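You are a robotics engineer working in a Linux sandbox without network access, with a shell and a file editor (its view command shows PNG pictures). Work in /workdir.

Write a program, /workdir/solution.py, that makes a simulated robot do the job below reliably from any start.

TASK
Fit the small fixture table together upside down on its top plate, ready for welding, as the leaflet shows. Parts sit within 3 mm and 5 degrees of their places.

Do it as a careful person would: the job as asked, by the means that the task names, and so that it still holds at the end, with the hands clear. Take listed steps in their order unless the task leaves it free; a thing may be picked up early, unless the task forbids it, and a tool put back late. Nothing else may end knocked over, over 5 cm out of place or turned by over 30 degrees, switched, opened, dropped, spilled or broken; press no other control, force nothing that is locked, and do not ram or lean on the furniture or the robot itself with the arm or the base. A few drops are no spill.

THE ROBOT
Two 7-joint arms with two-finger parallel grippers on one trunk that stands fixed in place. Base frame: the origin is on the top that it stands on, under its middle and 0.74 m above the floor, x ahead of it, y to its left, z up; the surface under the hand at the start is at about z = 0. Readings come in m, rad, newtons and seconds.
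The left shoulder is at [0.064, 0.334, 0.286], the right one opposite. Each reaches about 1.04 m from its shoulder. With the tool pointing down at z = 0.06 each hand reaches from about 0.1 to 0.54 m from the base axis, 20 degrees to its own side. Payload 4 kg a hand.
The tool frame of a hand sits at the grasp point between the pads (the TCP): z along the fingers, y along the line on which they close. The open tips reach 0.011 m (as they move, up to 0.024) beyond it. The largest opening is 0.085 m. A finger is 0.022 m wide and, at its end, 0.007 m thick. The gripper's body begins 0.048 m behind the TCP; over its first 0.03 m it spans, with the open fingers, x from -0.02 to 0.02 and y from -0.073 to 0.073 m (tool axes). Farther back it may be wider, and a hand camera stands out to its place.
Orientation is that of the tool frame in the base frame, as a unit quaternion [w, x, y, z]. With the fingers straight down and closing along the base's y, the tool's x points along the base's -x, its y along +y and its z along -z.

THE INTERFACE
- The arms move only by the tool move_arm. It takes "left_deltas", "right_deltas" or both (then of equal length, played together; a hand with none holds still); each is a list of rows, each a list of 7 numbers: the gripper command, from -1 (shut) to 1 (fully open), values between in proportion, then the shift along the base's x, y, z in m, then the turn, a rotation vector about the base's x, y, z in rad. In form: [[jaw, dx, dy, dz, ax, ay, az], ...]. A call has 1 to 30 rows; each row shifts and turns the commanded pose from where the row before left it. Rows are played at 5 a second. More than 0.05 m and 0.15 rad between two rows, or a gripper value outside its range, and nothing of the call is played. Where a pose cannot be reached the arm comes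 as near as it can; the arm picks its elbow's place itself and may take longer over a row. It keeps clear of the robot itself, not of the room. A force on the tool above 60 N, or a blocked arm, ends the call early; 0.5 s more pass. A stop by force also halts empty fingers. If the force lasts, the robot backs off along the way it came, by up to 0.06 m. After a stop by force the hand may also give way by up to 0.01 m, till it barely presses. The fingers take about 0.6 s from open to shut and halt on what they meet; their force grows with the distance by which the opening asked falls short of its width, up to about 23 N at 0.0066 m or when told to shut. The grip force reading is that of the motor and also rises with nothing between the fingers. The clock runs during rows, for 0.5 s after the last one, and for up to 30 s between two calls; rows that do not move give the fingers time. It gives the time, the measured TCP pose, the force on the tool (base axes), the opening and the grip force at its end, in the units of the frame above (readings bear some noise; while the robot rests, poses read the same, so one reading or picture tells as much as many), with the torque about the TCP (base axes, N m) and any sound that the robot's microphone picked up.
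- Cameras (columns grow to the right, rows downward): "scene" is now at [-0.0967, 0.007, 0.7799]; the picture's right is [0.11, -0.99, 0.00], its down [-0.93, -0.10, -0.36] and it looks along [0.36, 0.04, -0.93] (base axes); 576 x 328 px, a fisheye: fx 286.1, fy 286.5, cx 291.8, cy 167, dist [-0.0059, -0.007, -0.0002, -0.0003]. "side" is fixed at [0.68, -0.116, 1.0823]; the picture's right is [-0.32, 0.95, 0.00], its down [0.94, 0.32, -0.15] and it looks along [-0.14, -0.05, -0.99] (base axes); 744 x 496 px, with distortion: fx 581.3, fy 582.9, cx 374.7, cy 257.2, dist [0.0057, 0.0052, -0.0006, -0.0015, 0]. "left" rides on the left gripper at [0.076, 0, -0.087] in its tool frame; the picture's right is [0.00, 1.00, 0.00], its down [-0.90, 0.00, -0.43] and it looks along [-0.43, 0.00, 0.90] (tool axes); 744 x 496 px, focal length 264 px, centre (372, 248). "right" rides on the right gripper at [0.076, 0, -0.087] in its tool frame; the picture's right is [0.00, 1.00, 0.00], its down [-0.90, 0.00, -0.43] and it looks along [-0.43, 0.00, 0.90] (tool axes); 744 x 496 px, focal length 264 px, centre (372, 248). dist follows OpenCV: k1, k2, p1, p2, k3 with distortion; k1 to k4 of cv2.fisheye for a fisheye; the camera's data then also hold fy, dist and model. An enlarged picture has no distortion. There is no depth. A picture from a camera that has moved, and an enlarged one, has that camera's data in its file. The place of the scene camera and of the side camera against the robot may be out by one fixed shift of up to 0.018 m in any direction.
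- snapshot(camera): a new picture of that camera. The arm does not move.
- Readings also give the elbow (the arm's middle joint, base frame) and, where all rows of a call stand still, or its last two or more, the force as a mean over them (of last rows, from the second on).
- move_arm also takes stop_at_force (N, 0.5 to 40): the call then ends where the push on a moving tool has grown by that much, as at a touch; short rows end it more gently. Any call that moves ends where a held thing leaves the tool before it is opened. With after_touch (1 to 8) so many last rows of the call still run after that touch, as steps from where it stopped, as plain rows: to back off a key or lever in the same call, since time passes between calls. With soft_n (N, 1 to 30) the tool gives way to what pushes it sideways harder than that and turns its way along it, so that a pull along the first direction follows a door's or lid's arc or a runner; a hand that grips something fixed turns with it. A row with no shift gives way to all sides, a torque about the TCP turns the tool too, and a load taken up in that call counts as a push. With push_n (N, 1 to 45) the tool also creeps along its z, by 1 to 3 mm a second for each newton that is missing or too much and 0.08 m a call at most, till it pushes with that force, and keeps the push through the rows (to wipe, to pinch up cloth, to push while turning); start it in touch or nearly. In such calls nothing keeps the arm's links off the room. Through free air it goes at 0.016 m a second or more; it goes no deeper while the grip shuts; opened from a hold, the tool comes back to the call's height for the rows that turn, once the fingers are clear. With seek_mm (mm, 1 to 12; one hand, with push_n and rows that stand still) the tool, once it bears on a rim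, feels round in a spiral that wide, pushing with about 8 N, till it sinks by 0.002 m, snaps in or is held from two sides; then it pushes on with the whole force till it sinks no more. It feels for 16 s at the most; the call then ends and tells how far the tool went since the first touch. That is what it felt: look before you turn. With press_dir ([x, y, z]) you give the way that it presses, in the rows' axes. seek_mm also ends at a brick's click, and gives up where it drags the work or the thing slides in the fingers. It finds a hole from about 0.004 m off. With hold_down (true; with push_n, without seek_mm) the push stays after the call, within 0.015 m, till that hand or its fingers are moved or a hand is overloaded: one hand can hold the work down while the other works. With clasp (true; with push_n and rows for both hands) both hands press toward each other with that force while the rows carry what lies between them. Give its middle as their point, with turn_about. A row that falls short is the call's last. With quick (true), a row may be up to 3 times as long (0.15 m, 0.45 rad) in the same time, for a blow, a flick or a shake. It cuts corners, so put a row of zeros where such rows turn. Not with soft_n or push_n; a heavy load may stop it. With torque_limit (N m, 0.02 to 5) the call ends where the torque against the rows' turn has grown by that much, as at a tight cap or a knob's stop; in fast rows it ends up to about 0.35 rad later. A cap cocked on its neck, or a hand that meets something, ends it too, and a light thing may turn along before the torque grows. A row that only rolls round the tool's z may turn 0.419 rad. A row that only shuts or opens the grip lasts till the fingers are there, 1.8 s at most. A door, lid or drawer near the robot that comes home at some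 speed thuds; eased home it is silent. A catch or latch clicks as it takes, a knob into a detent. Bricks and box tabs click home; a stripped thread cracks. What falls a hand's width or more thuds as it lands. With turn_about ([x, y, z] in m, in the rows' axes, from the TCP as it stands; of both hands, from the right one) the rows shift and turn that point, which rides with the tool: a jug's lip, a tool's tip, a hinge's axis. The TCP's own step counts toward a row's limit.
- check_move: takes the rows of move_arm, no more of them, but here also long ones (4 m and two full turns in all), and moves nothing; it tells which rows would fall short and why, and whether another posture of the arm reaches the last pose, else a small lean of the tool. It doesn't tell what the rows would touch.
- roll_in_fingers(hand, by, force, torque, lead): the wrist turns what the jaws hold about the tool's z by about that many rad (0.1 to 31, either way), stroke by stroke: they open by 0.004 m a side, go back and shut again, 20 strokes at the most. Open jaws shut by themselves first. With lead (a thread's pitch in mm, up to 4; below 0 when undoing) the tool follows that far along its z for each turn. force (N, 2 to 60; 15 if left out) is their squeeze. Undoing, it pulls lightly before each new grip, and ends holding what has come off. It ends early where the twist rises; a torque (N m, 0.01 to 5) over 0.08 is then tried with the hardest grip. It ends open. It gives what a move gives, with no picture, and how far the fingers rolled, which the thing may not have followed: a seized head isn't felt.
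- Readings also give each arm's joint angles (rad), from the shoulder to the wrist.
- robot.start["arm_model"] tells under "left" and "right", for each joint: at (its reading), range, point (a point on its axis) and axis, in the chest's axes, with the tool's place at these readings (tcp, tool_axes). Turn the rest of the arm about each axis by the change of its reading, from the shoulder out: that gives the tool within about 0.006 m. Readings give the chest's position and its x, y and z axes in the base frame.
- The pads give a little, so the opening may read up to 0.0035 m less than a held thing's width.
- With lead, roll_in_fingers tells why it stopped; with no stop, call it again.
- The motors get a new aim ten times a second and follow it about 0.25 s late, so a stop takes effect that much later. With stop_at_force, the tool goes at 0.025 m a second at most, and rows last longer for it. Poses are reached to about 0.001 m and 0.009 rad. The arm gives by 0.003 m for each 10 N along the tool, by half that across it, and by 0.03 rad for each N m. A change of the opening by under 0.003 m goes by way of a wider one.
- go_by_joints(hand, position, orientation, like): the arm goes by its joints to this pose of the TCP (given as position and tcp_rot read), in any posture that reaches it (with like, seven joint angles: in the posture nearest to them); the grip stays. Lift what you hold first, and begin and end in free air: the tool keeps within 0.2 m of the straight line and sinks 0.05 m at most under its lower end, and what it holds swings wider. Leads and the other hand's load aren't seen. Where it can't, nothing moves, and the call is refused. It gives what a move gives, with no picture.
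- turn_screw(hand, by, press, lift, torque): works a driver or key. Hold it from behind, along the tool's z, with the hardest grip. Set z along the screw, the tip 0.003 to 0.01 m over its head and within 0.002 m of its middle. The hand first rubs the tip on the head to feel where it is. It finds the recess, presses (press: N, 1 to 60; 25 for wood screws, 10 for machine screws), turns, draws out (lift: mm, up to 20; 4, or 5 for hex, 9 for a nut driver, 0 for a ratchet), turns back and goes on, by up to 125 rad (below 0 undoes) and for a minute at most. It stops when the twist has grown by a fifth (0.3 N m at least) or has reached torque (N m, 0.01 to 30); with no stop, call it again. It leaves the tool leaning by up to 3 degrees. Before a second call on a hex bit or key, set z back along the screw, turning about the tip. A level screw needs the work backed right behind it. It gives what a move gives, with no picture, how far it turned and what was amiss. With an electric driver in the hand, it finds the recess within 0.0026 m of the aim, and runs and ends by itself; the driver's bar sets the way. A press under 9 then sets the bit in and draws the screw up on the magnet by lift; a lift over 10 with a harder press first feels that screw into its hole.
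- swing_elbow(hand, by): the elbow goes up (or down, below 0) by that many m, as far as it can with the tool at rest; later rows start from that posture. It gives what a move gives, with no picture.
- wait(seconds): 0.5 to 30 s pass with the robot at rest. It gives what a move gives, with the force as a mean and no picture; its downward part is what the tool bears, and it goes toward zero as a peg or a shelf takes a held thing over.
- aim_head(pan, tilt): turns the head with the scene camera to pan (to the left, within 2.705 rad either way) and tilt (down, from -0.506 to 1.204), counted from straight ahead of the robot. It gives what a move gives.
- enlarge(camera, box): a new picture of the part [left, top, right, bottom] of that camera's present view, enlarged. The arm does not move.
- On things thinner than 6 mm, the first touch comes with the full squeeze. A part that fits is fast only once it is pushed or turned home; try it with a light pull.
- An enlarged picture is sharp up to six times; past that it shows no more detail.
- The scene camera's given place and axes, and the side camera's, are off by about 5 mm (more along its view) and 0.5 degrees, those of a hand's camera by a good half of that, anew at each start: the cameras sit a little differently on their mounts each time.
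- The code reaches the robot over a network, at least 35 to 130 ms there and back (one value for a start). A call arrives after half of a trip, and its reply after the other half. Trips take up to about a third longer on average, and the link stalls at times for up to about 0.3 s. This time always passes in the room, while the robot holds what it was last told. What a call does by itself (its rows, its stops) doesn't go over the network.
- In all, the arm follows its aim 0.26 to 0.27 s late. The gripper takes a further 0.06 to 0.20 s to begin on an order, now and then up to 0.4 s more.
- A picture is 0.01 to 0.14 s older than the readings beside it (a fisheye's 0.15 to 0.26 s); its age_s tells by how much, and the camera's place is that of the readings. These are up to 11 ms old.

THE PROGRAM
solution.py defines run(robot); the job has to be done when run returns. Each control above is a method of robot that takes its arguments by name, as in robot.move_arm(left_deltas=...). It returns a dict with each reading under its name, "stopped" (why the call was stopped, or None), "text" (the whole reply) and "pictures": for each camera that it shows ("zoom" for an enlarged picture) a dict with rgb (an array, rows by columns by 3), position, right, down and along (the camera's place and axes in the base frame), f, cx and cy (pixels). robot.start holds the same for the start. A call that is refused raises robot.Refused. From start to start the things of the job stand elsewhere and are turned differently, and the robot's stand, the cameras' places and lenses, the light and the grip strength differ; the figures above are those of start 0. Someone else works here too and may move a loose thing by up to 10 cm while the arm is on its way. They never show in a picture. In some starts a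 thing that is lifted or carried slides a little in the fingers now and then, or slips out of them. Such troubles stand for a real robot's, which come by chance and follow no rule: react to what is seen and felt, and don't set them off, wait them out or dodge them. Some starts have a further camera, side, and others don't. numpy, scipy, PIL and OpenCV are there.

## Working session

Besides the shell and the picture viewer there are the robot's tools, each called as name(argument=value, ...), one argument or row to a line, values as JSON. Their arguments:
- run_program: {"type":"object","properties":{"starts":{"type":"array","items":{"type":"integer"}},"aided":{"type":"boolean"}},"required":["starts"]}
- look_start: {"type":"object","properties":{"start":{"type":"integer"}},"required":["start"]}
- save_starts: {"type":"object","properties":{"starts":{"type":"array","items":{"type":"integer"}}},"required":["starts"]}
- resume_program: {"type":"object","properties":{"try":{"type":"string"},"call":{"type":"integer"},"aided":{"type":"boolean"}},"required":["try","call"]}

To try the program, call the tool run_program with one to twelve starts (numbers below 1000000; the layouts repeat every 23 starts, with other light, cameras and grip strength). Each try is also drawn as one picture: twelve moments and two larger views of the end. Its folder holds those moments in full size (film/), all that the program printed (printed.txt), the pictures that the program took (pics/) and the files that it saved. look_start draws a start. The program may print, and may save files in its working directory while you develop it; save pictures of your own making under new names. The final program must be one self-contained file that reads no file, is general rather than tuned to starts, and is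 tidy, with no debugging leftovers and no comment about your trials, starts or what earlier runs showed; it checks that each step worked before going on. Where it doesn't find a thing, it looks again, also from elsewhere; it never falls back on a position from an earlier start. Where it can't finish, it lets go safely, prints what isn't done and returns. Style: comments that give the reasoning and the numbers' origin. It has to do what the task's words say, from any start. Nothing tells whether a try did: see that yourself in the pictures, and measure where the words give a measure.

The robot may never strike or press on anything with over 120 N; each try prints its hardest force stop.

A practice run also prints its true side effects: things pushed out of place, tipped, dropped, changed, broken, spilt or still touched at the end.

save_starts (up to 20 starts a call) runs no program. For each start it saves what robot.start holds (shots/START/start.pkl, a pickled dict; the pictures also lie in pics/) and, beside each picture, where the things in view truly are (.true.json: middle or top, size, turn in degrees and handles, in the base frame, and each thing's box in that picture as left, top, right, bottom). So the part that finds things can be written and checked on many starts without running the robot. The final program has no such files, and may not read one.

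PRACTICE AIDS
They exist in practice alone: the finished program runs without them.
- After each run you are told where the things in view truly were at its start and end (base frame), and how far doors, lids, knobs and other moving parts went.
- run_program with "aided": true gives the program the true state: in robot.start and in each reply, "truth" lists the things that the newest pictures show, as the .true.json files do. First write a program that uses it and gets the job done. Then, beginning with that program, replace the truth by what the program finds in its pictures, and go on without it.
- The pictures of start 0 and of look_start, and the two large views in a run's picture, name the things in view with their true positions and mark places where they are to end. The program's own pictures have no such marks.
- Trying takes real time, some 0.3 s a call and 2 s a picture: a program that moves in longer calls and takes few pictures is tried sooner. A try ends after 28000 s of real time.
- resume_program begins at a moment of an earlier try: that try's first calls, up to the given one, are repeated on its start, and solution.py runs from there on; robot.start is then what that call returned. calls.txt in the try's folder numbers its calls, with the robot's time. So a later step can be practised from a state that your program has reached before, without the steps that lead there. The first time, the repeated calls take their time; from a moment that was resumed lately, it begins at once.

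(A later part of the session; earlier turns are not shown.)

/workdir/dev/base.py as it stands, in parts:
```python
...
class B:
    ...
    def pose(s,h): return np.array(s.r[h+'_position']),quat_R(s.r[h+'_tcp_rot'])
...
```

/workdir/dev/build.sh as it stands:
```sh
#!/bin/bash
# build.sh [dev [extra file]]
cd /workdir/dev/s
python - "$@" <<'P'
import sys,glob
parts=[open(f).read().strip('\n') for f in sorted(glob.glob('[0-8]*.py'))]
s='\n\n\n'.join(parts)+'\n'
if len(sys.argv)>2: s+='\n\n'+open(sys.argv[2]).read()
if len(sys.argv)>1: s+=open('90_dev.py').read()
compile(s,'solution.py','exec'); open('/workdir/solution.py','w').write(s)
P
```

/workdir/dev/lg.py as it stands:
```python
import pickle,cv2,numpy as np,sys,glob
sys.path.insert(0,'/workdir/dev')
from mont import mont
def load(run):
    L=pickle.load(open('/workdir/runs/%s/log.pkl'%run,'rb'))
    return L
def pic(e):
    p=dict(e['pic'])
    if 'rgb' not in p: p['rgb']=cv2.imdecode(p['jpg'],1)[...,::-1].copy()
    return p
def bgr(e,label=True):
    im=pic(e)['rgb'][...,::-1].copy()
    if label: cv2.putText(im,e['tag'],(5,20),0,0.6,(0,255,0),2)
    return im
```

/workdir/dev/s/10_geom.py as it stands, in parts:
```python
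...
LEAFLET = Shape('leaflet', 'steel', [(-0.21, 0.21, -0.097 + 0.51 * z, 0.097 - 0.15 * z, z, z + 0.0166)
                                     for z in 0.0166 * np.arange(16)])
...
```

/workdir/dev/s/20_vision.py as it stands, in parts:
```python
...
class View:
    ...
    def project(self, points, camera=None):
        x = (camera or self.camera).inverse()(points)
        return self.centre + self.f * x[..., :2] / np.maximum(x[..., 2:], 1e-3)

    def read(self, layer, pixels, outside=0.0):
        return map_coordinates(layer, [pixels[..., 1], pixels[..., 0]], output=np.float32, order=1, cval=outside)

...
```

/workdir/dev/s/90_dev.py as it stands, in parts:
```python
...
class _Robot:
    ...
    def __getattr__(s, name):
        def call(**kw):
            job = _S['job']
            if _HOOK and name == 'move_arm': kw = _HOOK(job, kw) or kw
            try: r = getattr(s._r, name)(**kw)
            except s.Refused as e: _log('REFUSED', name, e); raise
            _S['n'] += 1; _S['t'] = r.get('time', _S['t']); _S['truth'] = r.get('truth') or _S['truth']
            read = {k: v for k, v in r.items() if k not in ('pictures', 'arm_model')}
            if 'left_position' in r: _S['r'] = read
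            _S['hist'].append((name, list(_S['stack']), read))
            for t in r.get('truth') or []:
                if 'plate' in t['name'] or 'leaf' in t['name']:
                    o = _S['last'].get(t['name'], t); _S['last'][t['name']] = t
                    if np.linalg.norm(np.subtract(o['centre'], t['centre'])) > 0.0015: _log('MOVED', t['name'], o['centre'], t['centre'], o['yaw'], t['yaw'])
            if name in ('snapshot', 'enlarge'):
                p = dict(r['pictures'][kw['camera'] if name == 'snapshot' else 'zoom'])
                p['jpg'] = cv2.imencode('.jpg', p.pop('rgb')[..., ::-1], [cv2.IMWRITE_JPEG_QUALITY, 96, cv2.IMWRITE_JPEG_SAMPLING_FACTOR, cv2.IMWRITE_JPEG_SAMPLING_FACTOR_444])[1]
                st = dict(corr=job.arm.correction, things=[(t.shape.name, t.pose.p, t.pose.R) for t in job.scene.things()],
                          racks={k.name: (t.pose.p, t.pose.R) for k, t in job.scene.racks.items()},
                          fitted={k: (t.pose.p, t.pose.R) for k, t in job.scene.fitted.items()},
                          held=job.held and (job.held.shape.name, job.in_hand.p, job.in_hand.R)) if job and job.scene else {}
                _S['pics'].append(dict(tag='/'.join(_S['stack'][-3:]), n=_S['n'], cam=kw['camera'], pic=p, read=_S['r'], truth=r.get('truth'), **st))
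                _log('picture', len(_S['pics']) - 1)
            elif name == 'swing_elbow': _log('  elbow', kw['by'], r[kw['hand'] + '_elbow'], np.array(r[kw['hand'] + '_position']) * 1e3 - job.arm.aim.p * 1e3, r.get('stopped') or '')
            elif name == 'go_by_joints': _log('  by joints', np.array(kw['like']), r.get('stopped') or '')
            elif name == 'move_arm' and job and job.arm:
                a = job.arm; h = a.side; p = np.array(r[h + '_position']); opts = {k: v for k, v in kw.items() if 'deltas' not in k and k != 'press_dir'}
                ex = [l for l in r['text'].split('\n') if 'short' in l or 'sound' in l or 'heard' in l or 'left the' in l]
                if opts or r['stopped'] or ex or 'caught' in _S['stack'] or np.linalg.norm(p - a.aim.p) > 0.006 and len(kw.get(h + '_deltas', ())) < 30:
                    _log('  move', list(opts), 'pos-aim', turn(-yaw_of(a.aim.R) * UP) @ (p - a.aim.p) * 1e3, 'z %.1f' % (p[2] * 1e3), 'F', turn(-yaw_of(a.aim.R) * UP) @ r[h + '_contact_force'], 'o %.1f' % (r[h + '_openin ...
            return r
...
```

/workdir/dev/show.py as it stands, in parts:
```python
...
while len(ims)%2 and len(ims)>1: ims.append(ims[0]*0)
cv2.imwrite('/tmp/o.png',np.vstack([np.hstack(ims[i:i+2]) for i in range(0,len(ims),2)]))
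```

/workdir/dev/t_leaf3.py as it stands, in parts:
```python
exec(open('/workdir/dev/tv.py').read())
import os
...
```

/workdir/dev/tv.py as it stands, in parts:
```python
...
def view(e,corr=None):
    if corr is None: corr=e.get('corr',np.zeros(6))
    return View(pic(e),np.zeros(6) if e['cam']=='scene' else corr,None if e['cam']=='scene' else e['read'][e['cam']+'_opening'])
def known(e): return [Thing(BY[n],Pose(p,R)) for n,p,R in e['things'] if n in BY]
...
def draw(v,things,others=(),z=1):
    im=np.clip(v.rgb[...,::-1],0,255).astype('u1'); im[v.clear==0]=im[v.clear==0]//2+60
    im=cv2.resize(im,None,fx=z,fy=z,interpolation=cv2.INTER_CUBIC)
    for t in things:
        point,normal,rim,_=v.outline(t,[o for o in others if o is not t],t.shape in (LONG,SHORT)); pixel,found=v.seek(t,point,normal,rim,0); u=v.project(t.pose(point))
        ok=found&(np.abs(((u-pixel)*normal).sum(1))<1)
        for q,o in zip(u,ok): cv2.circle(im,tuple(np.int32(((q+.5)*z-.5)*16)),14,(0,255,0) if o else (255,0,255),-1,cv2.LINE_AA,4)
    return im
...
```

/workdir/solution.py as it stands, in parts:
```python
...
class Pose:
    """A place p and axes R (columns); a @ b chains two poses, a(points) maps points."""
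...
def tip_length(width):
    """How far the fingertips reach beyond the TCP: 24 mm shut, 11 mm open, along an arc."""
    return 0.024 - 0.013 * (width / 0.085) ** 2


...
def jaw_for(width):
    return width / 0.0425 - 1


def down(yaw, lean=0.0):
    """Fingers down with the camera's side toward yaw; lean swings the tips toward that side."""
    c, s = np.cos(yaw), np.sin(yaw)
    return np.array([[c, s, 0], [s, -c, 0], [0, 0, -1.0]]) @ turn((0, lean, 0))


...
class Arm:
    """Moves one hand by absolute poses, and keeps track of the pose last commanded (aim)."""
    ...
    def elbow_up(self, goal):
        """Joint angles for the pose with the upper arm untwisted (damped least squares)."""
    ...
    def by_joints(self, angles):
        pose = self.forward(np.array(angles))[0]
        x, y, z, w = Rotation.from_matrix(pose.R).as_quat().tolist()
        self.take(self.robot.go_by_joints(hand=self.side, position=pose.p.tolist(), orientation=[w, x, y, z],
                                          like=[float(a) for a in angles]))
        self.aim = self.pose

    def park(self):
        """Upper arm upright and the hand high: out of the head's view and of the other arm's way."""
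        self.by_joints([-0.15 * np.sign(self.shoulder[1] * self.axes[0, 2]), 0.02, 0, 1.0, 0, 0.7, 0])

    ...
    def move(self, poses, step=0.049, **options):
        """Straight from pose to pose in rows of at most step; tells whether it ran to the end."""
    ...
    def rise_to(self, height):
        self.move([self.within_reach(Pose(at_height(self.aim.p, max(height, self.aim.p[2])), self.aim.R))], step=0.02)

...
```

```bash
cd /workdir; awk '$3>="#139"' runs/022_start19/trace.txt | awk '{n=substr($3,2)+0} n>=139 && n<=236' | grep -E "< next_plan|< measure_anew|move \[|lie_of|< pick" | cut -c8-215 | head -42
```

```text
c66 #139     < measure_anew True long rib@(0.7648 0.1782 0.0329 y90.2 t26) vs truth [-0.2 -0.2  0.9] yaw 0.2 tilt 26.2/34
c66 #141       move ['stop_at_force'] pos-aim [-0.5 -4.  13.1] z 67.0 F [0.5 0.4 1.3] o 26.9 stopped in row 9 (left hand): the force  
c66 #142    < pick False None
c66 #142    < next_plan PLAN long rib@(0.7648 0.1782 0.0329 y90.2 t26) [top cost 5.00 tool-tilt 2 roll 2] goal (0.4496 0.1916 0.0210 y0.0 t0) cpu 0.1
c66 #143          move [] pos-aim [ 0.4 -0.9 -2.1] z 221.7 F [ 0.8 -0.3 -0.4] o 85.0  ['left hand out of reach, approached as far as the arm can: row 13 (row 13: joint 7 at its e']
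c69 #150     < measure_anew False long rib@(0.7664 0.1752 0.0269 y90.0 t34) vs truth [-0.2 -7.6  2.9] yaw 0.0 tilt 33.5/9
c78 #161       < lie_of 0.96 long rib@(0.7756 0.1753 0.0234 y90.0 t4) vs truth [-0.3  1.6 -0.6] yaw 0.0 tilt 3.8/9 cpu 8.4
c78 #161    < next_plan PLAN long rib@(0.7721 0.1753 0.0237 y90.0 t0) [top cost 0.40 tool-tilt 9 roll -1] goal (0.4491 0.1914 0.0209 y0.0 t0) cpu 0.2
c78 #162         move [] pos-aim [ -4.4  85.5 -20.5] z 183.2 F [ 1.4 -0.7  0.1] o 85.0  ['left hand out of reach, approached as far as the arm can: row 5 (row 5: joint 7 at its end']
c78 #163         move [] pos-aim [  -1.2   -0.5 -135.6] z 194.4 F [-0.8  0.   0. ] o 85.0  ['left hand out of reach, approached as far as the arm can: row 1 (row 1: joint 7 at its end']
c81 #173     < measure_anew False long rib@(0.7699 0.1731 0.0261 y90.8 t19) vs truth [ 1.9 -4.1  2.1] yaw 0.8 tilt 18.9/9
c92 #183       < lie_of 0.94 long rib@(0.7496 0.1779 0.0200 y89.9 t90) vs truth [ 0.1 -0.4 -0. ] yaw -0.1 tilt 90.0/90 cpu 10.2
c93 #183    < next_plan PLAN long rib@(0.7496 0.1779 0.0200 y89.9 t90) [face cost 0.00 tool-tilt 0 roll -90] goal (0.7356 0.1779 0.0200 y-90.1 t90) cpu 0.8
c96 #189     < measure_anew True long rib@(0.7496 0.1782 0.0200 y89.9 t90) vs truth [-0.2 -0.4 -0. ] yaw -0.1 tilt 90.0/90
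c97 #191       move ['stop_at_force'] pos-aim [2.  2.1 7.5] z 43.0 F [0.6 0.7 0.7] o 50.5 stopped in row 11 (left hand): the force 
c97 #192       move ['push_n'] pos-aim [ 0.  -0.3 -0.2] z 42.8 F [-2.8 -0.3  7.2] o 50.7  
c97 #193       move ['push_n'] pos-aim [6.7 0.6 0.1] z 42.9 F [ 8.1 -0.5 13.4] o 51.0  
c97 #194       move ['push_n'] pos-aim [ 0.7  0.6 -0.3] z 42.6 F [ 8.4  0.2 14.9] o 51.0  
c97 #195       move [] pos-aim [ -6.3  -1.8 -43.7] z 43.9 F [ 0.1 -0.1  0. ] o 50.0 stopped in row 3 (left hand): the held t ['stopped in row 3 (left hand): the held thing left the tool; the commanded pose is
c97 #195    < next_plan PLAN long rib@(0.7356 0.1779 0.0200 y-90.1 t90) [side cost 0.00 tool-tilt 0 roll -90] goal (0.7276 0.1753 0.0200 y90.0 t90) cpu 0.1
c100 #201     < measure_anew True long rib@(0.7403 0.1763 0.0200 y-90.0 t90) vs truth [-0.3  0.3 -0. ] yaw 0.0 tilt 90.0/90
c100 #203       move ['stop_at_force'] pos-aim [-2.1  1.2 25.8] z 60.3 F [-0.8  0.   0.7] o 44.0 stopped in row 8 (left hand): the force  
c100 #205    < pick False None
c100 #205    < next_plan PLAN long rib@(0.7403 0.1763 0.0200 y-90.0 t90) [side cost 0.00 tool-tilt 0 roll -90] goal (0.7276 0.1753 0.0200 y90.0 t90) cpu 0.1
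c103 #212     < measure_anew True long rib@(0.7404 0.1766 0.0200 y-90.0 t90) vs truth [-0.6  0.4 -0. ] yaw -0.0 tilt 90.0/90
c103 #214       move ['stop_at_force'] pos-aim [-0.2 -2.8 18.9] z 53.4 F [ 0.3 -1.1 -0.1] o 44.4 stopped in row 9 (left hand): the force  
c103 #216    < pick False None
c105 #216    < next_plan PLAN long rib@(0.7404 0.1766 0.0200 y-90.0 t90) [face cost 0.00 tool-tilt 0 roll -90] goal (0.7304 0.1766 0.0200 y-90.0 t90) cpu 2.0
c109 #223     < measure_anew True long rib@(0.7403 0.1764 0.0200 y-90.0 t90) vs truth [-0.4  0.3 -0. ] yaw 0.0 tilt 90.0/90
c109 #225       move ['stop_at_force'] pos-aim [2.4 0.3 7.3] z 42.8 F [-0.6  1.   1.1] o 49.6 stopped in row 11 (left hand): the force 
c109 #226       move ['push_n'] pos-aim [-0.2 -0.5 -0.1] z 42.7 F [-0.9  0.4  8.3] o 50.5  
c109 #227       move ['push_n'] pos-aim [ 8.   0.  -0.1] z 42.6 F [ 7.   0.1 13.9] o 51.2  
c109 #228       move ['push_n'] pos-aim [ 0.1 -0.2 -0.4] z 42.2 F [ 8.5 -0.5 12.5] o 51.7  
c109 #229       move [] pos-aim [ -5.9   0.4 -44. ] z 43.2 F [0.3 0.7 0.6] o 50.0 stopped in row 3 (left hand): the held t ['stopped in row 3 (left hand): the held thing left the tool; the commanded pose is n
c109 #229    < next_plan PLAN long rib@(0.7756 0.1753 0.0234 y90.0 t4) [top cost 0.50 tool-tilt 11 roll -1] goal (0.4488 0.1912 0.0209 y0.0 t0) cpu 0.4
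c110 #234       move ['stop_at_force'] pos-aim [ 1.7  0.7 10.8] z 47.5 F [1.9 0.7 1.3] o 21.0 stopped in row 9 (left hand): the force  
c110 #235    < pick False None
c111 #235    < next_plan PLAN long rib@(0.7735 0.1750 0.0236 y90.0 t9) [top cost 0.40 tool-tilt 9 roll -1] goal (0.4488 0.1912 0.0209 y0.0 t0) cpu 0.5
```

```bash
cd /workdir; awk '{n=substr($3,2)+0} n>=268 && n<=345' runs/022_start26/trace.txt | grep -E "< next_plan|< measure_anew|move \[|lie_of|< pick" | cut -c8-215 | head -22; tail -2 runs/022_start26/trace.txt | cut -c1-150; ls runs/022_start26 runs/022_start34;  tail -2 runs/022_start34/trace.txt | cut -c1-150
```

```text
c60 #278     < lie_of 0.95 short rib@(0.6378 0.1642 0.0020 y88.1 t90) vs truth [ 0.2 -0.7 -0. ] yaw 0.1 tilt 90.0/90 cpu 5.8
c62 #278    < next_plan PLAN short rib@(0.6378 0.1642 0.0020 y88.1 t90) [face cost 0.00 tool-tilt 0 roll -90] goal (0.6298 0.1645 0.0020 y-91.9 t90) cpu 1.6
c64 #284     < measure_anew True short rib@(0.6377 0.1642 0.0020 y88.2 t90) vs truth [ 0.2 -0.7 -0. ] yaw 0.2 tilt 90.0/90
c64 #286       move ['stop_at_force'] pos-aim [0.6 1.4 7.3] z 24.8 F [-0.1  0.3  0.9] o 50.3 stopped in row 11 (left hand): the force 
c64 #287       move ['push_n'] pos-aim [ 0.2 -0.2 -0.1] z 24.7 F [-3.6  1.2  9.3] o 50.7  
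c64 #288       move ['push_n'] pos-aim [ 8.4 -0.9  0.1] z 24.8 F [ 6.5  1.6 13.7] o 50.1  
c64 #289       move ['push_n'] pos-aim [-3.1 -1.2 -0.1] z 24.7 F [ 2.9  0.1 15.9] o 50.5  
c64 #290       move [] pos-aim [ -2.4   0.8 -43.8] z 25.9 F [0.3 0.2 0. ] o 49.3 stopped in row 2 (left hand): the held t ['stopped in row 2 (left hand): the held thing left the tool; the commanded pose is no
c64 #290    < next_plan PLAN short rib@(0.6298 0.1645 0.0020 y-91.9 t90) [side cost 0.00 tool-tilt 0 roll -90] goal (0.7506 0.1751 0.0200 y90.0 t90) cpu 0.1
c66 #296     < measure_anew True short rib@(0.6235 0.1629 0.0020 y-91.7 t90) vs truth [-0.1 -0.5 -0. ] yaw 0.3 tilt 90.0/90
c68 #296    < next_plan PLAN short rib@(0.6235 0.1629 0.0020 y-91.7 t90) [face cost 0.00 tool-tilt 0 roll -90] goal (0.6294 0.1627 0.0020 y-91.7 t90) cpu 1.5
c70 #302     < measure_anew True short rib@(0.6235 0.1629 0.0020 y-91.7 t90) vs truth [-0.1 -0.5 -0. ] yaw 0.3 tilt 90.0/90
c70 #304       move ['stop_at_force'] pos-aim [-1.   0.3  7.4] z 24.9 F [-0.3 -0.   1.5] o 49.9 stopped in row 11 (left hand): the force 
c70 #305       move ['push_n'] pos-aim [ 0.3 -0.5 -0.2] z 24.7 F [-3.1  0.6  8.8] o 50.7  
c70 #306       move ['push_n'] pos-aim [2.5 0.4 0.4] z 25.1 F [-3.7  0.8 16.7] o 49.8  
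c70 #307       move ['push_n'] pos-aim [2.4 0.4 0. ] z 25.1 F [ 2.8  1.4 13.5] o 49.8  
c70 #308       move [] pos-aim [ -4.    0.1 -41.1] z 29.0 F [1.3 0.  1.9] o 53.5 stopped in row 3 (left hand): the held t ['stopped in row 3 (left hand): the held thing left the tool; the commanded pose is no
c70 #308    < next_plan PLAN short rib@(0.6294 0.1627 0.0020 y-91.7 t90) [side cost 0.00 tool-tilt 0 roll -90] goal (0.7506 0.1751 0.0200 y90.0 t90) cpu 0.2
c72 #314     < measure_anew True short rib@(0.6355 0.1592 0.0020 y-91.6 t90) vs truth [ 0.2 -0.5 -0. ] yaw 0.4 tilt 90.0/90
c74 #314    < next_plan PLAN short rib@(0.6355 0.1592 0.0020 y-91.6 t90) [face cost 0.00 tool-tilt 0 roll -90] goal (0.6295 0.1594 0.0020 y-91.6 t90) cpu 2.0
c77 #320     < measure_anew True short rib@(0.6356 0.1588 0.0020 y-91.7 t90) vs truth [-0.2 -0.6 -0. ] yaw 0.3 tilt 90.0/90
c77 #322       move ['stop_at_force'] pos-aim [-1.   0.2  7.4] z 24.9 F [-0.7 -0.4  1.6] o 49.9 stopped in row 11 (left hand): the force 
 981.6 c158 #568    > inspect PLAN leg frame@(0.3215 0.3237 0.0575 y18.5 t0) [top cost 0.00 tool-tilt 0 roll 0] goal (0.5694 0.1353 0.0627 y-90.0 t0)
 989.9 c159 #570        elbow 0.12643441729702518 [-0.001, 0.1814, 0.6776] [-0.2 -0.4 -0.4] 
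runs/022_start26:
pics
printed.txt
solution.py
trace.txt

runs/022_start34:
pics
printed.txt
solution.py
trace.txt
 797.8 c104 #498         elbow 0.07864181006351026 [0.2134, 0.2713, 0.6713] [-0.8 -1.7  0.2] 
 798.9 c104 #500       picture 75
```

```bash
cd /workdir; cat > dev/showz.py <<'E'
exec(open('/workdir/dev/tv.py').read())
# showz.py RUN x y n n ...: crops round a point of the pictures taken just before call n, with what was believed after
run=sys.argv[1]; L=load(run); c=np.array([float(sys.argv[2]),float(sys.argv[3]),0.02]); rows=[]
for n in map(int,sys.argv[4:]):
    k=max(i for i,e in enumerate(L) if e['n']<=n); T=known(L[min(k+1,len(L)-1)]); row=[]
    for e in L[k-1:k+1]:
        v=view(e); im=draw(v,[t for t in T if t.shape is not LEAFLET],T,2); u,w=np.int32(v.project(c)*2); im=cv2.copyMakeBorder(im,400,400,400,400,0)[w+200:w+600,u:u+800].copy()
        cv2.putText(im,'#%d'%e['n'],(5,20),0,0.6,(0,255,255),2); row.append(im)
    rows.append(np.hstack(row))
cv2.imwrite('/tmp/o.png',np.vstack(rows))
E
python dev/showz.py 022_start19 0.76 0.175 139 201; python - <<'E'
exec(open('/workdir/dev/tv.py').read())
L=load('022_start19')
for n in (139,201):
    e=[e for e in L if e['n']<=n][-1]; print([(t['centre'],t['tilt']) for t in e['truth'] if t['name']=='long rib'])
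E
```

```text
[([0.817, 0.175, 0.024], 0), ([0.774, 0.175, 0.024], 9), ([0.765, 0.178, 0.032], 34), ([0.45, 0.078, 0.021], 0)]
[([0.817, 0.175, 0.024], 0), ([0.774, 0.175, 0.024], 9), ([0.74, 0.176, 0.02], 90), ([0.45, 0.078, 0.021], 0)]
```

View /tmp/o.png

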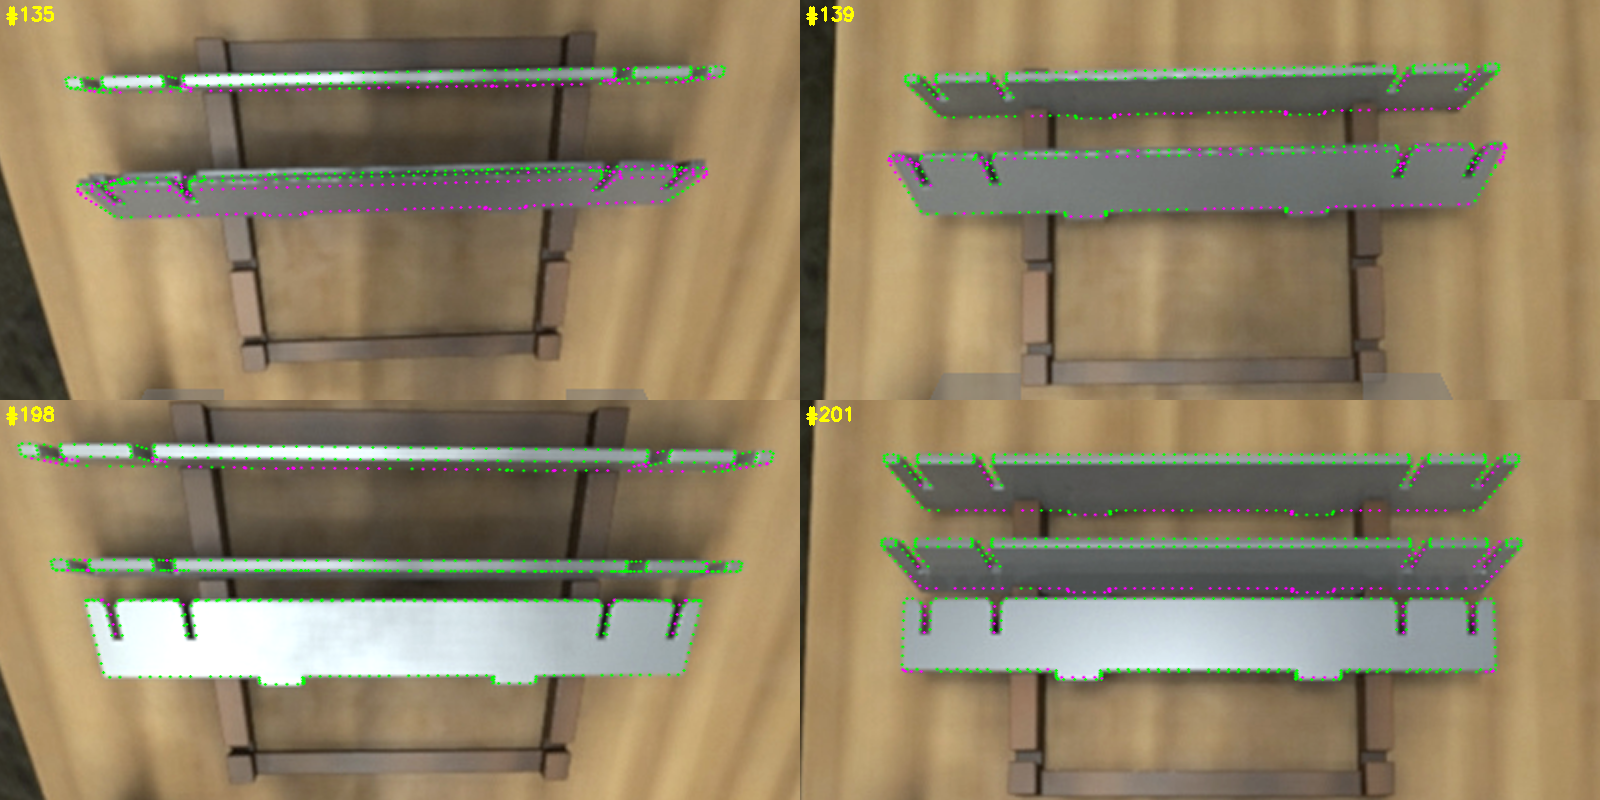

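```bash
cd /workdir; awk '{n=substr($3,2)+0} n>=115 && n<=146' runs/022_start34/trace.txt | grep -E "< |move \[" | cut -c8-190 | head -34; grep "< survey" runs/022_start34/trace.txt | cut -c100-300
```

```text
c61 #115    < next_plan PLAN long rib@(0.7274 0.1748 0.0232 y90.0 t0) [top cost 0.00 tool-tilt 0 roll 0] goal (0.4496 0.0784 0.0209 y0.0 t0) cpu 0.3
c62 #118     < measure 1.00 long rib@(0.7274 0.1750 0.0235 y90.0 t0) vs truth [ 0.  -0.6 -0.5] yaw -0.0 tilt 0.4/0 1.00 1.00 1.00
c62 #118    < inspect True 
c62 #120       move ['stop_at_force'] pos-aim [-0.6 -0.3 -0.9] z 35.6 F [ 0.1 -0.6  0.2] o 21.8  
c62 #122    < pick True vs truth [-0.1 -0.1  3.8] yaw -0.2 tilt 0.1/1
c63 #125     < track_plate True 0.94 0.96 0.89 plate@(0.4496 0.1348 0.0025 y-0.0 t0) vs truth [ 0.4  0.2 -0.5] yaw -0.0 tilt 0.0/0
c63 #127       move ['stop_at_force'] pos-aim [ 0.1 -0.2 -1.1] z 38.9 F [ 0.  -0.5 -3.6] o 3.9  
c63 #129        move ['stop_at_force'] pos-aim [-0.   0.2  6.6] z 36.6 F [-0.5  0.2 -3.4] o 3.9 stopped in row 3 (left hand): the force  
c63 #130        move ['push_n'] pos-aim [ 0.  -1.5  0. ] z 36.6 F [-2.   0.9  5.3] o 3.9  
c63 #131        move ['push_n'] pos-aim [1.2 0.2 0. ] z 36.6 F [ 2.  -0.2  2.5] o 3.9  
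c63 #132        move ['push_n'] pos-aim [-0.   1.4  0. ] z 36.6 F [2.  4.1 3.3] o 3.9  
c63 #133        move ['push_n'] pos-aim [-1.2 -0.2  0. ] z 36.6 F [-1.5  1.4  0.2] o 3.9  
c63 #134        move ['push_n'] pos-aim [ 0.9 -1.9  0. ] z 36.6 F [ 0.2 -2.6  1.1] o 3.9  
c63 #135        move ['push_n'] pos-aim [ 1.9  0.4 -0.2] z 36.4 F [2.2 0.6 2.4] o 3.9  
c63 #136        move ['push_n'] pos-aim [-0.   2.3  0.1] z 36.5 F [-0.7  3.1  4. ] o 3.9  
c63 #137        move ['push_n'] pos-aim [-1.1 -0.1 -0.1] z 36.4 F [-3.4  0.9  2. ] o 3.9  
c63 #138         move [] pos-aim [ 2.2  0.4 -0.9] z 36.5 F [-1.2 -1.5 -1. ] o 3.9  
c63 #139         move [] pos-aim [-1.   0.3 -0.9] z 36.5 F [-3.5 -0.6  1.3] o 3.9  
c63 #140         move [] pos-aim [ 0.6  0.3 -0.9] z 36.5 F [-1.5 -2.  -2. ] o 3.9  
c63 #141         move ['push_n'] pos-aim [ 0.6  0.3 -0.9] z 36.5 F [-4.2  0.5  3.4] o 3.9  
c63 #141      < caught False vs truth [ 0.6 -0.2  3.5] yaw -0.1 tilt 0.1/0
c63 #141     < work_in False vs truth [ 0.6 -0.2  3.5] yaw -0.1 tilt 0.1/0
c63 #144     < track_plate True 0.94 0.95 0.92 plate@(0.4497 0.1350 0.0025 y-0.0 t0) vs truth [ 0.3  0.  -0.5] yaw -0.0 tilt 0.0/0
c63 #146        move ['stop_at_force'] pos-aim [1.6 0.3 7. ] z 41.0 F [ 0.  -0.3 -1.8] o 3.9 stopped in row 11 (left hand): the force 
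5637 -0.1434 0.0000 y-174.5 t0)vs truth [   1.5    1.3 -133. ] yaw -0.5 tilt 0.0/0'] [-2.5  0.3 -1.3 -0.3  1.2 -0.6]
```

```bash
cd /workdir; free -m; cat /sys/fs/cgroup/memory.events 2>/dev/null; cat /sys/fs/cgroup/memory.peak /sys/fs/cgroup/memory.max 2>/dev/null; dmesg 2>/dev/null | tail -3; df -h /workdir | tail -1; ls -la --time-style=full-iso runs/022_start*/trace.txt | awk '{print $7,$9}'; cat runs/022_start26/printed.txt; python - <<'E'
exec(open('/workdir/dev/tv.py').read())
import re
# lag after travel, then at the end of the following feel
for run in ('022_start13','022_start25','022_start19'):
    H=pickle.load(open('runs/%s/hist.pkl'%run,'rb')); out=[]
    for (n0,s0,r0),(n1,s1,r1) in zip(H,H[1:]):
        if s0[-2:]==['look','travel'] and n1=='wait' and 'left_position' in r1: out.append(np.linalg.norm(np.subtract(r1['left_position'],r0['left_position']))*1e3)
    print(run,np.percentile(out,[50,90,100]))
E
```

```text
               total        used        free      shared  buff/cache   available
Mem:            3987         267        3813          13          61        3720
Swap:              0           0           0
/dev/vda        252G  4.6G   77G   6% /
21:59:58.708921354 runs/022_start13/trace.txt
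21:53:04.180395203 runs/022_start16/trace.txt
22:02:10.357138369 runs/022_start18/trace.txt
22:03:33.394288970 runs/022_start19/trace.txt
22:00:36.666516423 runs/022_start23/trace.txt
22:04:08.901357809 runs/022_start25/trace.txt
22:04:57.760365915 runs/022_start26/trace.txt
21:44:58.428582365 runs/022_start27/trace.txt
22:00:44.424374534 runs/022_start29/trace.txt
21:58:14.284381276 runs/022_start30/trace.txt
22:04:59.536363077 runs/022_start34/trace.txt
21:48:47.200406743 runs/022_start9/trace.txt
022_start13 [0.45 1.07 1.34]
022_start25 [0.37 0.84 1.24]
022_start19 [0.42 0.85 1.41]
```

```bash
cd /workdir; cat > /tmp/x_finger.py <<'E'
def run(robot):
    np.set_printoptions(precision=2, suppress=True)
    arm, other = Arm(robot, 'left'), Arm(robot, 'right')
    other.rise_to(0.4); other.park()
    arm.rise_to(arm.pose.p[2] + 0.08)
    try: arm.park()
    except robot.Refused as e:
        print('refused', e)
        q = np.array(robot.wait(seconds=0.5)['left_joint angles']); goal = np.array([-0.15 * np.sign(arm.shoulder[1] * arm.axes[0, 2]), 0.02, 0, 1.0, 0, 0.7, 0])
        for t in (0.5, 1):
            arm.by_joints(q + t * (goal - q)); r = robot.wait(seconds=0.5); print(t, r['time'], np.array(r['left_joint angles']), q + t * (goal - q))
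    R = down(0.0)
    arm.by_joints(arm.elbow_up(Pose((0.6, 0.1, 0.33), R)))
    r = robot.check_move(left_deltas=[[1, 0.05, 0, 0, 0, 0, 0]] * 2); print({k: v for k, v in r.items() if k != 'pictures'})
    r = robot.check_move(left_deltas=[[1, 0, 0, 0, 0, 0, 1.0]] * 5); print(r['text'])
    r = robot.check_move(left_deltas=[[1, 0.2, 0, 0, 0, 0, 0]] * 3); print(r['text'])
    arm.jaw = jaw_for(0.044)
    # outer face of the near comb of the long ribs' rack: y = 0.175 - 0.0945; tooth middle x = 0.7045
    face = 0.175 - 0.0945
    arm.move([Pose((0.7045, face - 0.045, 0.33), R)])
    print('no room there' )
    x = 0.7045
    arm.move([Pose((x, face - 0.045, 0.1), R)])
    for tip in (0.015, 0.012, 0.009, 0.006, 0.003, 0.015):
        z = tip + tip_length(0.044)
        arm.move([Pose((x, face - 0.04, z), R)], step=0.01)
        arm.move([Pose((x, face - 0.02, z), R)], step=0.001, stop_at_force=3)
        p = arm.pose.p; print('above tip %.1f' % ((0.018 - p[2] + tip_length(0.044)) * 1e3), 'thick %.1f' % ((face - p[1] - arm.opening / 2) * 1e3), arm.force, arm.opening, arm.stopped and 'stop')
    arm.move([Pose((x, face - 0.045, 0.1), R)], step=0.02)
E
dev/build.sh; cat /tmp/x_finger.py >> solution.py
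```

```text
(no output)
```

run_program(
  starts=[27],
  aided=true,
)

```text
start 27: the program ran to its end; ended at 58 s after 23 calls; force stops 0; side effects: slot long3 is still touched; picture: runs/024_start27/film.png
truly, at the start (base frame, m): long rib middle [0.817, 0.175, 0.024], turned -90.0 degrees; short rib middle [0.217, 0.135, 0.024], turned -90.0 degrees; long rib middle [0.772, 0.175, 0.024], turned -90.0 degrees; short rib middle [0.172, 0.135, 0.024], turned -90.0 degrees; long rib middle [0.728, 0.175, 0.024], turned -90.0 degrees; short rib middle [0.127, 0.135, 0.024], turned -90.0 degrees; long rib middle [0.683, 0.175, 0.024], turned -90.0 degrees; short rib middle [0.083, 0.135, 0.024], turned -90.0 degrees; red leg frame middle [0.503, 0.317, 0.058], turned 178.0 degrees; red leg frame middle [0.226, 0.281, 0.058], turned 174.0 degrees; leaflet middle [0.452, -0.182, 0.133], turned -169.0 degrees; slotted top plate middle [0.45, 0.135, 0.003], turned -180.0 degrees
truly, at the end (base frame, m): long rib middle [0.817, 0.175, 0.024], turned -90.0 degrees; short rib middle [0.217, 0.135, 0.024], turned -90.0 degrees; long rib middle [0.772, 0.175, 0.024], turned -90.0 degrees; short rib middle [0.172, 0.135, 0.024], turned -90.0 degrees; long rib middle [0.728, 0.175, 0.024], turned -90.0 degrees; short rib middle [0.127, 0.135, 0.024], turned -90.0 degrees; long rib middle [0.684, 0.174, 0.024], turned -90.0 degrees; short rib middle [0.083, 0.135, 0.024], turned -90.0 degrees; red leg frame middle [0.503, 0.317, 0.058], turned 178.0 degrees; red leg frame middle [0.226, 0.281, 0.058], turned 174.0 degrees; slotted top plate middle [0.45, 0.135, 0.003], turned -180.0 degrees; leaflet middle [0.452, -0.182, 0.133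], turned -169.0 degrees
the last pose from here; it does with the tool turned by [0.0, -0.524, 0.0] rad about the base axes)', 'truth': [{'name': 'long rib', 'centre': [0.817, 0.175, 0.024], 'size': [0.296, 0.004, 0.04], 'yaw': -90.0, 'tilt': 0, 'foot_top_z': [0.004, 0.044]}, {'name': 'short rib', 'centre': [0.217, 0.135, 0.024], 'size': [0.206, 0.004, 0.04], 'yaw': -90.0, 'tilt': 0, 'foot_top_z': [0.004, 0.044]}, {'name': 'long rib', 'centre': [0.772, 0.175, 0.024], 'size': [0.296, 0.004, 0.04], 'yaw': -90.0, 'tilt': 0, 'foot_top_z': [0.004, 0.044]}, {'name': 'short rib', 'centre': [0.172, 0.135, 0.024], 'size': [0.206, 0.004, 0.04], 'yaw': -90.0, 'tilt': 0, 'foot_top_z': [0.004, 0.044]}, {'name': 'long rib', 'centre': [0.728, 0.175, 0.024], 'size': [0.296, 0.004, 0.04], 'yaw': -90.0, 'tilt': 0, 'foot_top_z': [0.004, 0.044]}, {'name': 'short rib', 'centre': [0.127, 0.135, 0.024], 'size': [0.206, 0.004, 0.04], 'yaw': -90.0, 'tilt': 0, 'foot_top_z': [0.004, 0.044]}, {'name': 'long rib', 'centre': [0.683, 0.175, 0.024], 'size': [0.296, 0.004, 0.04], 'yaw': -90.0, 'tilt': 0, 'foot_top_z': [0.004, 0.044]}, {'name': 'short rib', 'centre': [0.083, 0.135, 0.024], 'size': [0.206, 0.004, 0.04], 'yaw': -90.0, 'tilt': 0, 'foot_top_z': [0.004, 0.044]}, {'name': 'red leg frame', 'centre': [0.503, 0.317, 0.058], 'size': [0.195, 0.03, 0.115], 'yaw': 178.0, 'tilt': 0, 'foot_top_z': [0.0, 0.115]}, {'name': 'red leg frame', 'centre': [0.226, 0.281, 0.058], 'size': [0.195, 0.03, 0.115], 'yaw': 174.0, 'tilt': 0, 'foot_top_z': [0.0, 0.115]}, {'name': 'slotted top plate', 'centre': [0.45, 0.135, 0.003], 'size': [0.3, 0.21, 0.005], 'yaw': -180.0, 'tilt': 0, 'foot_top_z': [0.0, 0.005]}, {'name': 'leaflet', 'centre': [0.452, -0.182, 0.133], 'size': [0.42, 0.193, 0.265], 'yaw': -169.0, 'tilt': 0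, 'foot_top_z': [0.0, 0.265]}]}
left hand would fall short: row 4, 5 (row 4: joint 6, 7 at its end (1 is at the shoulder); short by 0.002 m and 0.838 rad; another posture of the arm reaches the last pose)
left hand would fall short: row 1, 2, 3 (row 1: joint 4, 6 at its end (1 is at the shoulder); short by 0.137 m and 0.0 rad; no clear posture reaches the last pose from here)
no room there
above tip 4.0 thick -35.4 [ 0.  -0.1 -0.1] 0.0439 None
above tip 8.1 thick -35.5 [-0.6 -0.1 -0.3] 0.0439 None
above tip 10.6 thick -35.8 [ 0.1 -0.1  0.6] 0.0439 None
above tip 10.6 thick -16.2 [-1.2  0.1  3.3] 0.0441 stop
above tip 11.7 thick -11.0 [0.8 2.5 3. ] 0.0451 stop
above tip 11.4 thick -10.9 [-1.1  2.7  2. ] 0.0451 stop
```

```bash
cd /workdir; head -c 900 runs/024_start27/printed.txt; echo; python - <<'E'
exec(open('/workdir/dev/tv.py').read())
np.set_printoptions(precision=4)
H=pickle.load(open('runs/022_start19/hist.pkl','rb'))
for k in (139,140,194,201,202,212,213):
    n,s,r=H[k]; print(k+1,n,s[-2:],np.array(r['left_position']),r['left_opening'],[l[:260] for l in r['text'].split('\n') if 'stopped' in l])
E
sed -i 's/arm.move(\[Pose((0.7045, face - 0.045, 0.33), R)\])/arm.move([Pose((0.6, 0.1, 0.15), R)])/; s/print({k: v for k, v in r.items() if k != .pictures.})/print(list(r), r["text"])/' /tmp/x_finger.py; dev/build.sh; cat /tmp/x_finger.py >> solution.py
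```

```text
{'stopped': None, 'text': 'left hand would fall short: row 2 (row 2: joint 4, 6 at its end (1 is at the shoulder); short by 0.037 m and 0.0 rad; no clear posture reaches the last pose from here; it does with the tool turned by [0.0, -0.524, 0.0] rad about the base axes)', 'left hand would fall short': 'row 2 (row 2: joint 4, 6 at its end (1 is at the shoulder); short by 0.037 m and 0.0 rad; no clear posture reaches the last pose from here; it does with the tool turned by [0.0, -0.524, 0.0] rad about the base axes)', 'truth': [{'name': 'long rib', 'centre': [0.817, 0.175, 0.024], 'size': [0.296, 0.004, 0.04], 'yaw': -90.0, 'tilt': 0, 'foot_top_z': [0.004, 0.044]}, {'name': 'short rib', 'centre': [0.217, 0.135, 0.024], 'size': [0.206, 0.004, 0.04], 'yaw': -90.0, 'tilt': 0, 'foot_top_z': [0.004, 0.044]}, {'name': 'long rib', 'centre': [0.772, 0.175, 0.024], 'size': [0.296, 0.004, 0.04], 'ya
140 move_arm ['pick', 'travel'] [0.7594 0.1716 0.1002] 0.0269 []
141 move_arm ['advance', 'pick'] [0.76   0.1707 0.067 ] 0.0269 ["stopped in row 9 (left hand): the force on the tool changed by as much as was asked; the commanded pose now lies on the row's line, as far along as the tool got"]
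195 move_arm ['advance', 'drag'] [0.729  0.1766 0.0439] 0.05 ['stopped in row 3 (left hand): the held thing left the tool; the commanded pose is now the measured one']
202 move_arm ['pick', 'travel'] [0.741  0.177  0.0842] 0.044 []
203 move_arm ['advance', 'pick'] [0.7435 0.1784 0.0603] 0.044 ["stopped in row 8 (left hand): the force on the tool changed by as much as was asked; the commanded pose now lies on the row's line, as far along as the tool got"]
213 move_arm ['pick', 'travel'] [0.7422 0.1758 0.0865] 0.0444 []
214 move_arm ['advance', 'pick'] [0.7396 0.1768 0.0534] 0.0444 ["stopped in row 9 (left hand): the force on the tool changed by as much as was asked; the commanded pose now lies on the row's line, as far along as the tool got"]
```

run_program(
  starts=[27],
  aided=true,
)

```text
start 27: the program ran to its end; ended at 50 s after 23 calls; force stops 0; side effects: none; picture: runs/025_start27/film.png
truly, at the start (base frame, m): long rib middle [0.817, 0.175, 0.024], turned -90.0 degrees; short rib middle [0.217, 0.135, 0.024], turned -90.0 degrees; long rib middle [0.772, 0.175, 0.024], turned -90.0 degrees; short rib middle [0.172, 0.135, 0.024], turned -90.0 degrees; long rib middle [0.728, 0.175, 0.024], turned -90.0 degrees; short rib middle [0.127, 0.135, 0.024], turned -90.0 degrees; long rib middle [0.683, 0.175, 0.024], turned -90.0 degrees; short rib middle [0.083, 0.135, 0.024], turned -90.0 degrees; red leg frame middle [0.503, 0.317, 0.058], turned 178.0 degrees; red leg frame middle [0.226, 0.281, 0.058], turned 174.0 degrees; leaflet middle [0.452, -0.182, 0.133], turned -169.0 degrees; slotted top plate middle [0.45, 0.135, 0.003], turned -180.0 degrees
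truly, at the end (base frame, m): long rib middle [0.817, 0.175, 0.024], turned -90.0 degrees; short rib middle [0.217, 0.135, 0.024], turned -90.0 degrees; long rib middle [0.772, 0.175, 0.024], turned -90.0 degrees; short rib middle [0.172, 0.135, 0.024], turned -90.0 degrees; long rib middle [0.728, 0.175, 0.024], turned -90.0 degrees; short rib middle [0.127, 0.135, 0.024], turned -90.0 degrees; long rib middle [0.683, 0.175, 0.024], turned -90.0 degrees; short rib middle [0.083, 0.135, 0.024], turned -90.0 degrees; red leg frame middle [0.503, 0.317, 0.058], turned 178.0 degrees; red leg frame middle [0.226, 0.281, 0.058], turned 174.0 degrees; slotted top plate middle [0.45, 0.135, 0.003], turned -180.0 degrees; leaflet middle [0.452, -0.182, 0.133], turned -169.0 degrees
['stopped', 'text', 'left hand would fall short', 'truth', 'pictures'] left hand would fall short: row 2 (row 2: joint 4, 6 at its end (1 is at the shoulder); short by 0.037 m and 0.0 rad; no clear posture reaches the last pose from here; it does with the tool turned by [0.0, -0.524, 0.0] rad about the base axes)
left hand would fall short: row 4, 5 (row 4: joint 6, 7 at its end (1 is at the shoulder); short by 0.002 m and 0.838 rad; another posture of the arm reaches the last pose)
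left hand would fall short: row 1, 2, 3 (row 1: joint 4, 6 at its end (1 is at the shoulder); short by 0.137 m and 0.0 rad; no clear posture reaches the last pose from here)
no room there
above tip 2.9 thick 9.0 [-0.2 -1.7 -0.4] 0.0437 stop
above tip 5.0 thick 13.9 [ 0.2 -2.1  0.2] 0.0435 stop
above tip 9.8 thick 15.7 [ 0.1 -1.2 -1.1] 0.0438 stop
above tip 11.6 thick 15.9 [-0.4 -0.7  0.3] 0.0438 stop
above tip 15.8 thick 16.2 [ 0.6 -1.6  0.5] 0.0434 stop
above tip 3.1 thick 5.8 [-0.5 -0.9 -1. ] 0.0437 stop
```

```bash
cd /workdir; ls; ls dev dev/s runs; wc -l dev/s/*; cat dev/build.sh
```

```text
dev
pics
runs
shots
solution.py
start0
dev:
a2
aided1.py
base.py
brief.py
build.sh
ed.py
hook_drop.py
ins.py
kin0.py
lg.py
mont.py
pf0.py
s
s_old
s_old2
s_old3
s_old4
show.py
showz.py
t_case.py
t_fallen.py
t_fallen2.py
t_fr.py
t_leaf.py
t_leaf2.py
t_leaf3.py
t_plan.py
t_stand.py
t_stress.py
tv.py
x_seek.py

dev/s:
10_geom.py
20_vision.py
30_arm.py
40_plan.py
50_job.py
90_dev.py

runs:
003_start3
004_start3
005_start3
006_start3
007_start4
008_start4
009_start4
010_start4
011_start4
012_start0
012_start11
012_start7
013_start0
013_start1
013_start10
013_start11
013_start12
013_start2
013_start22
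013_start5
013_start6
013_start7
013_start8
013_start9
014_start4
014_start9
015_start10
016_start24
016_start28
016_start30
017_start3
017_start7
018_start0
018_start1
018_start10
018_start11
018_start12
018_start2
018_start22
018_start4
018_start5
018_start6
018_start8
018_start9
019_start0
019_start22
020_start0
020_start1
020_start10
020_start11
020_start12
020_start2
020_start5
020_start6
020_start8
020_start9
021_start10
021_start13
021_start14
021_start15
021_start16
021_start17
021_start18
021_start19
021_start20
021_start21
021_start23
021_start9
022_start13
022_start16
022_start18
022_start19
022_start23
022_start25
022_start26
022_start27
022_start29
022_start30
022_start34
022_start9
024_start27
025_start27
  241 dev/s/10_geom.py
  237 dev/s/20_vision.py
  206 dev/s/30_arm.py
  372 dev/s/40_plan.py
  647 dev/s/50_job.py
  104 dev/s/90_dev.py
 1807 total
#!/bin/bash
# build.sh [dev [extra file]]
cd /workdir/dev/s
python - "$@" <<'P'
import sys,glob
parts=[open(f).read().strip('\n') for f in sorted(glob.glob('[0-8]*.py'))]
s='\n\n\n'.join(parts)+'\n'
if len(sys.argv)>2: s+='\n\n'+open(sys.argv[2]).read()
if len(sys.argv)>1: s+=open('90_dev.py').read()
compile(s,'solution.py','exec'); open('/workdir/solution.py','w').write(s)
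P
```

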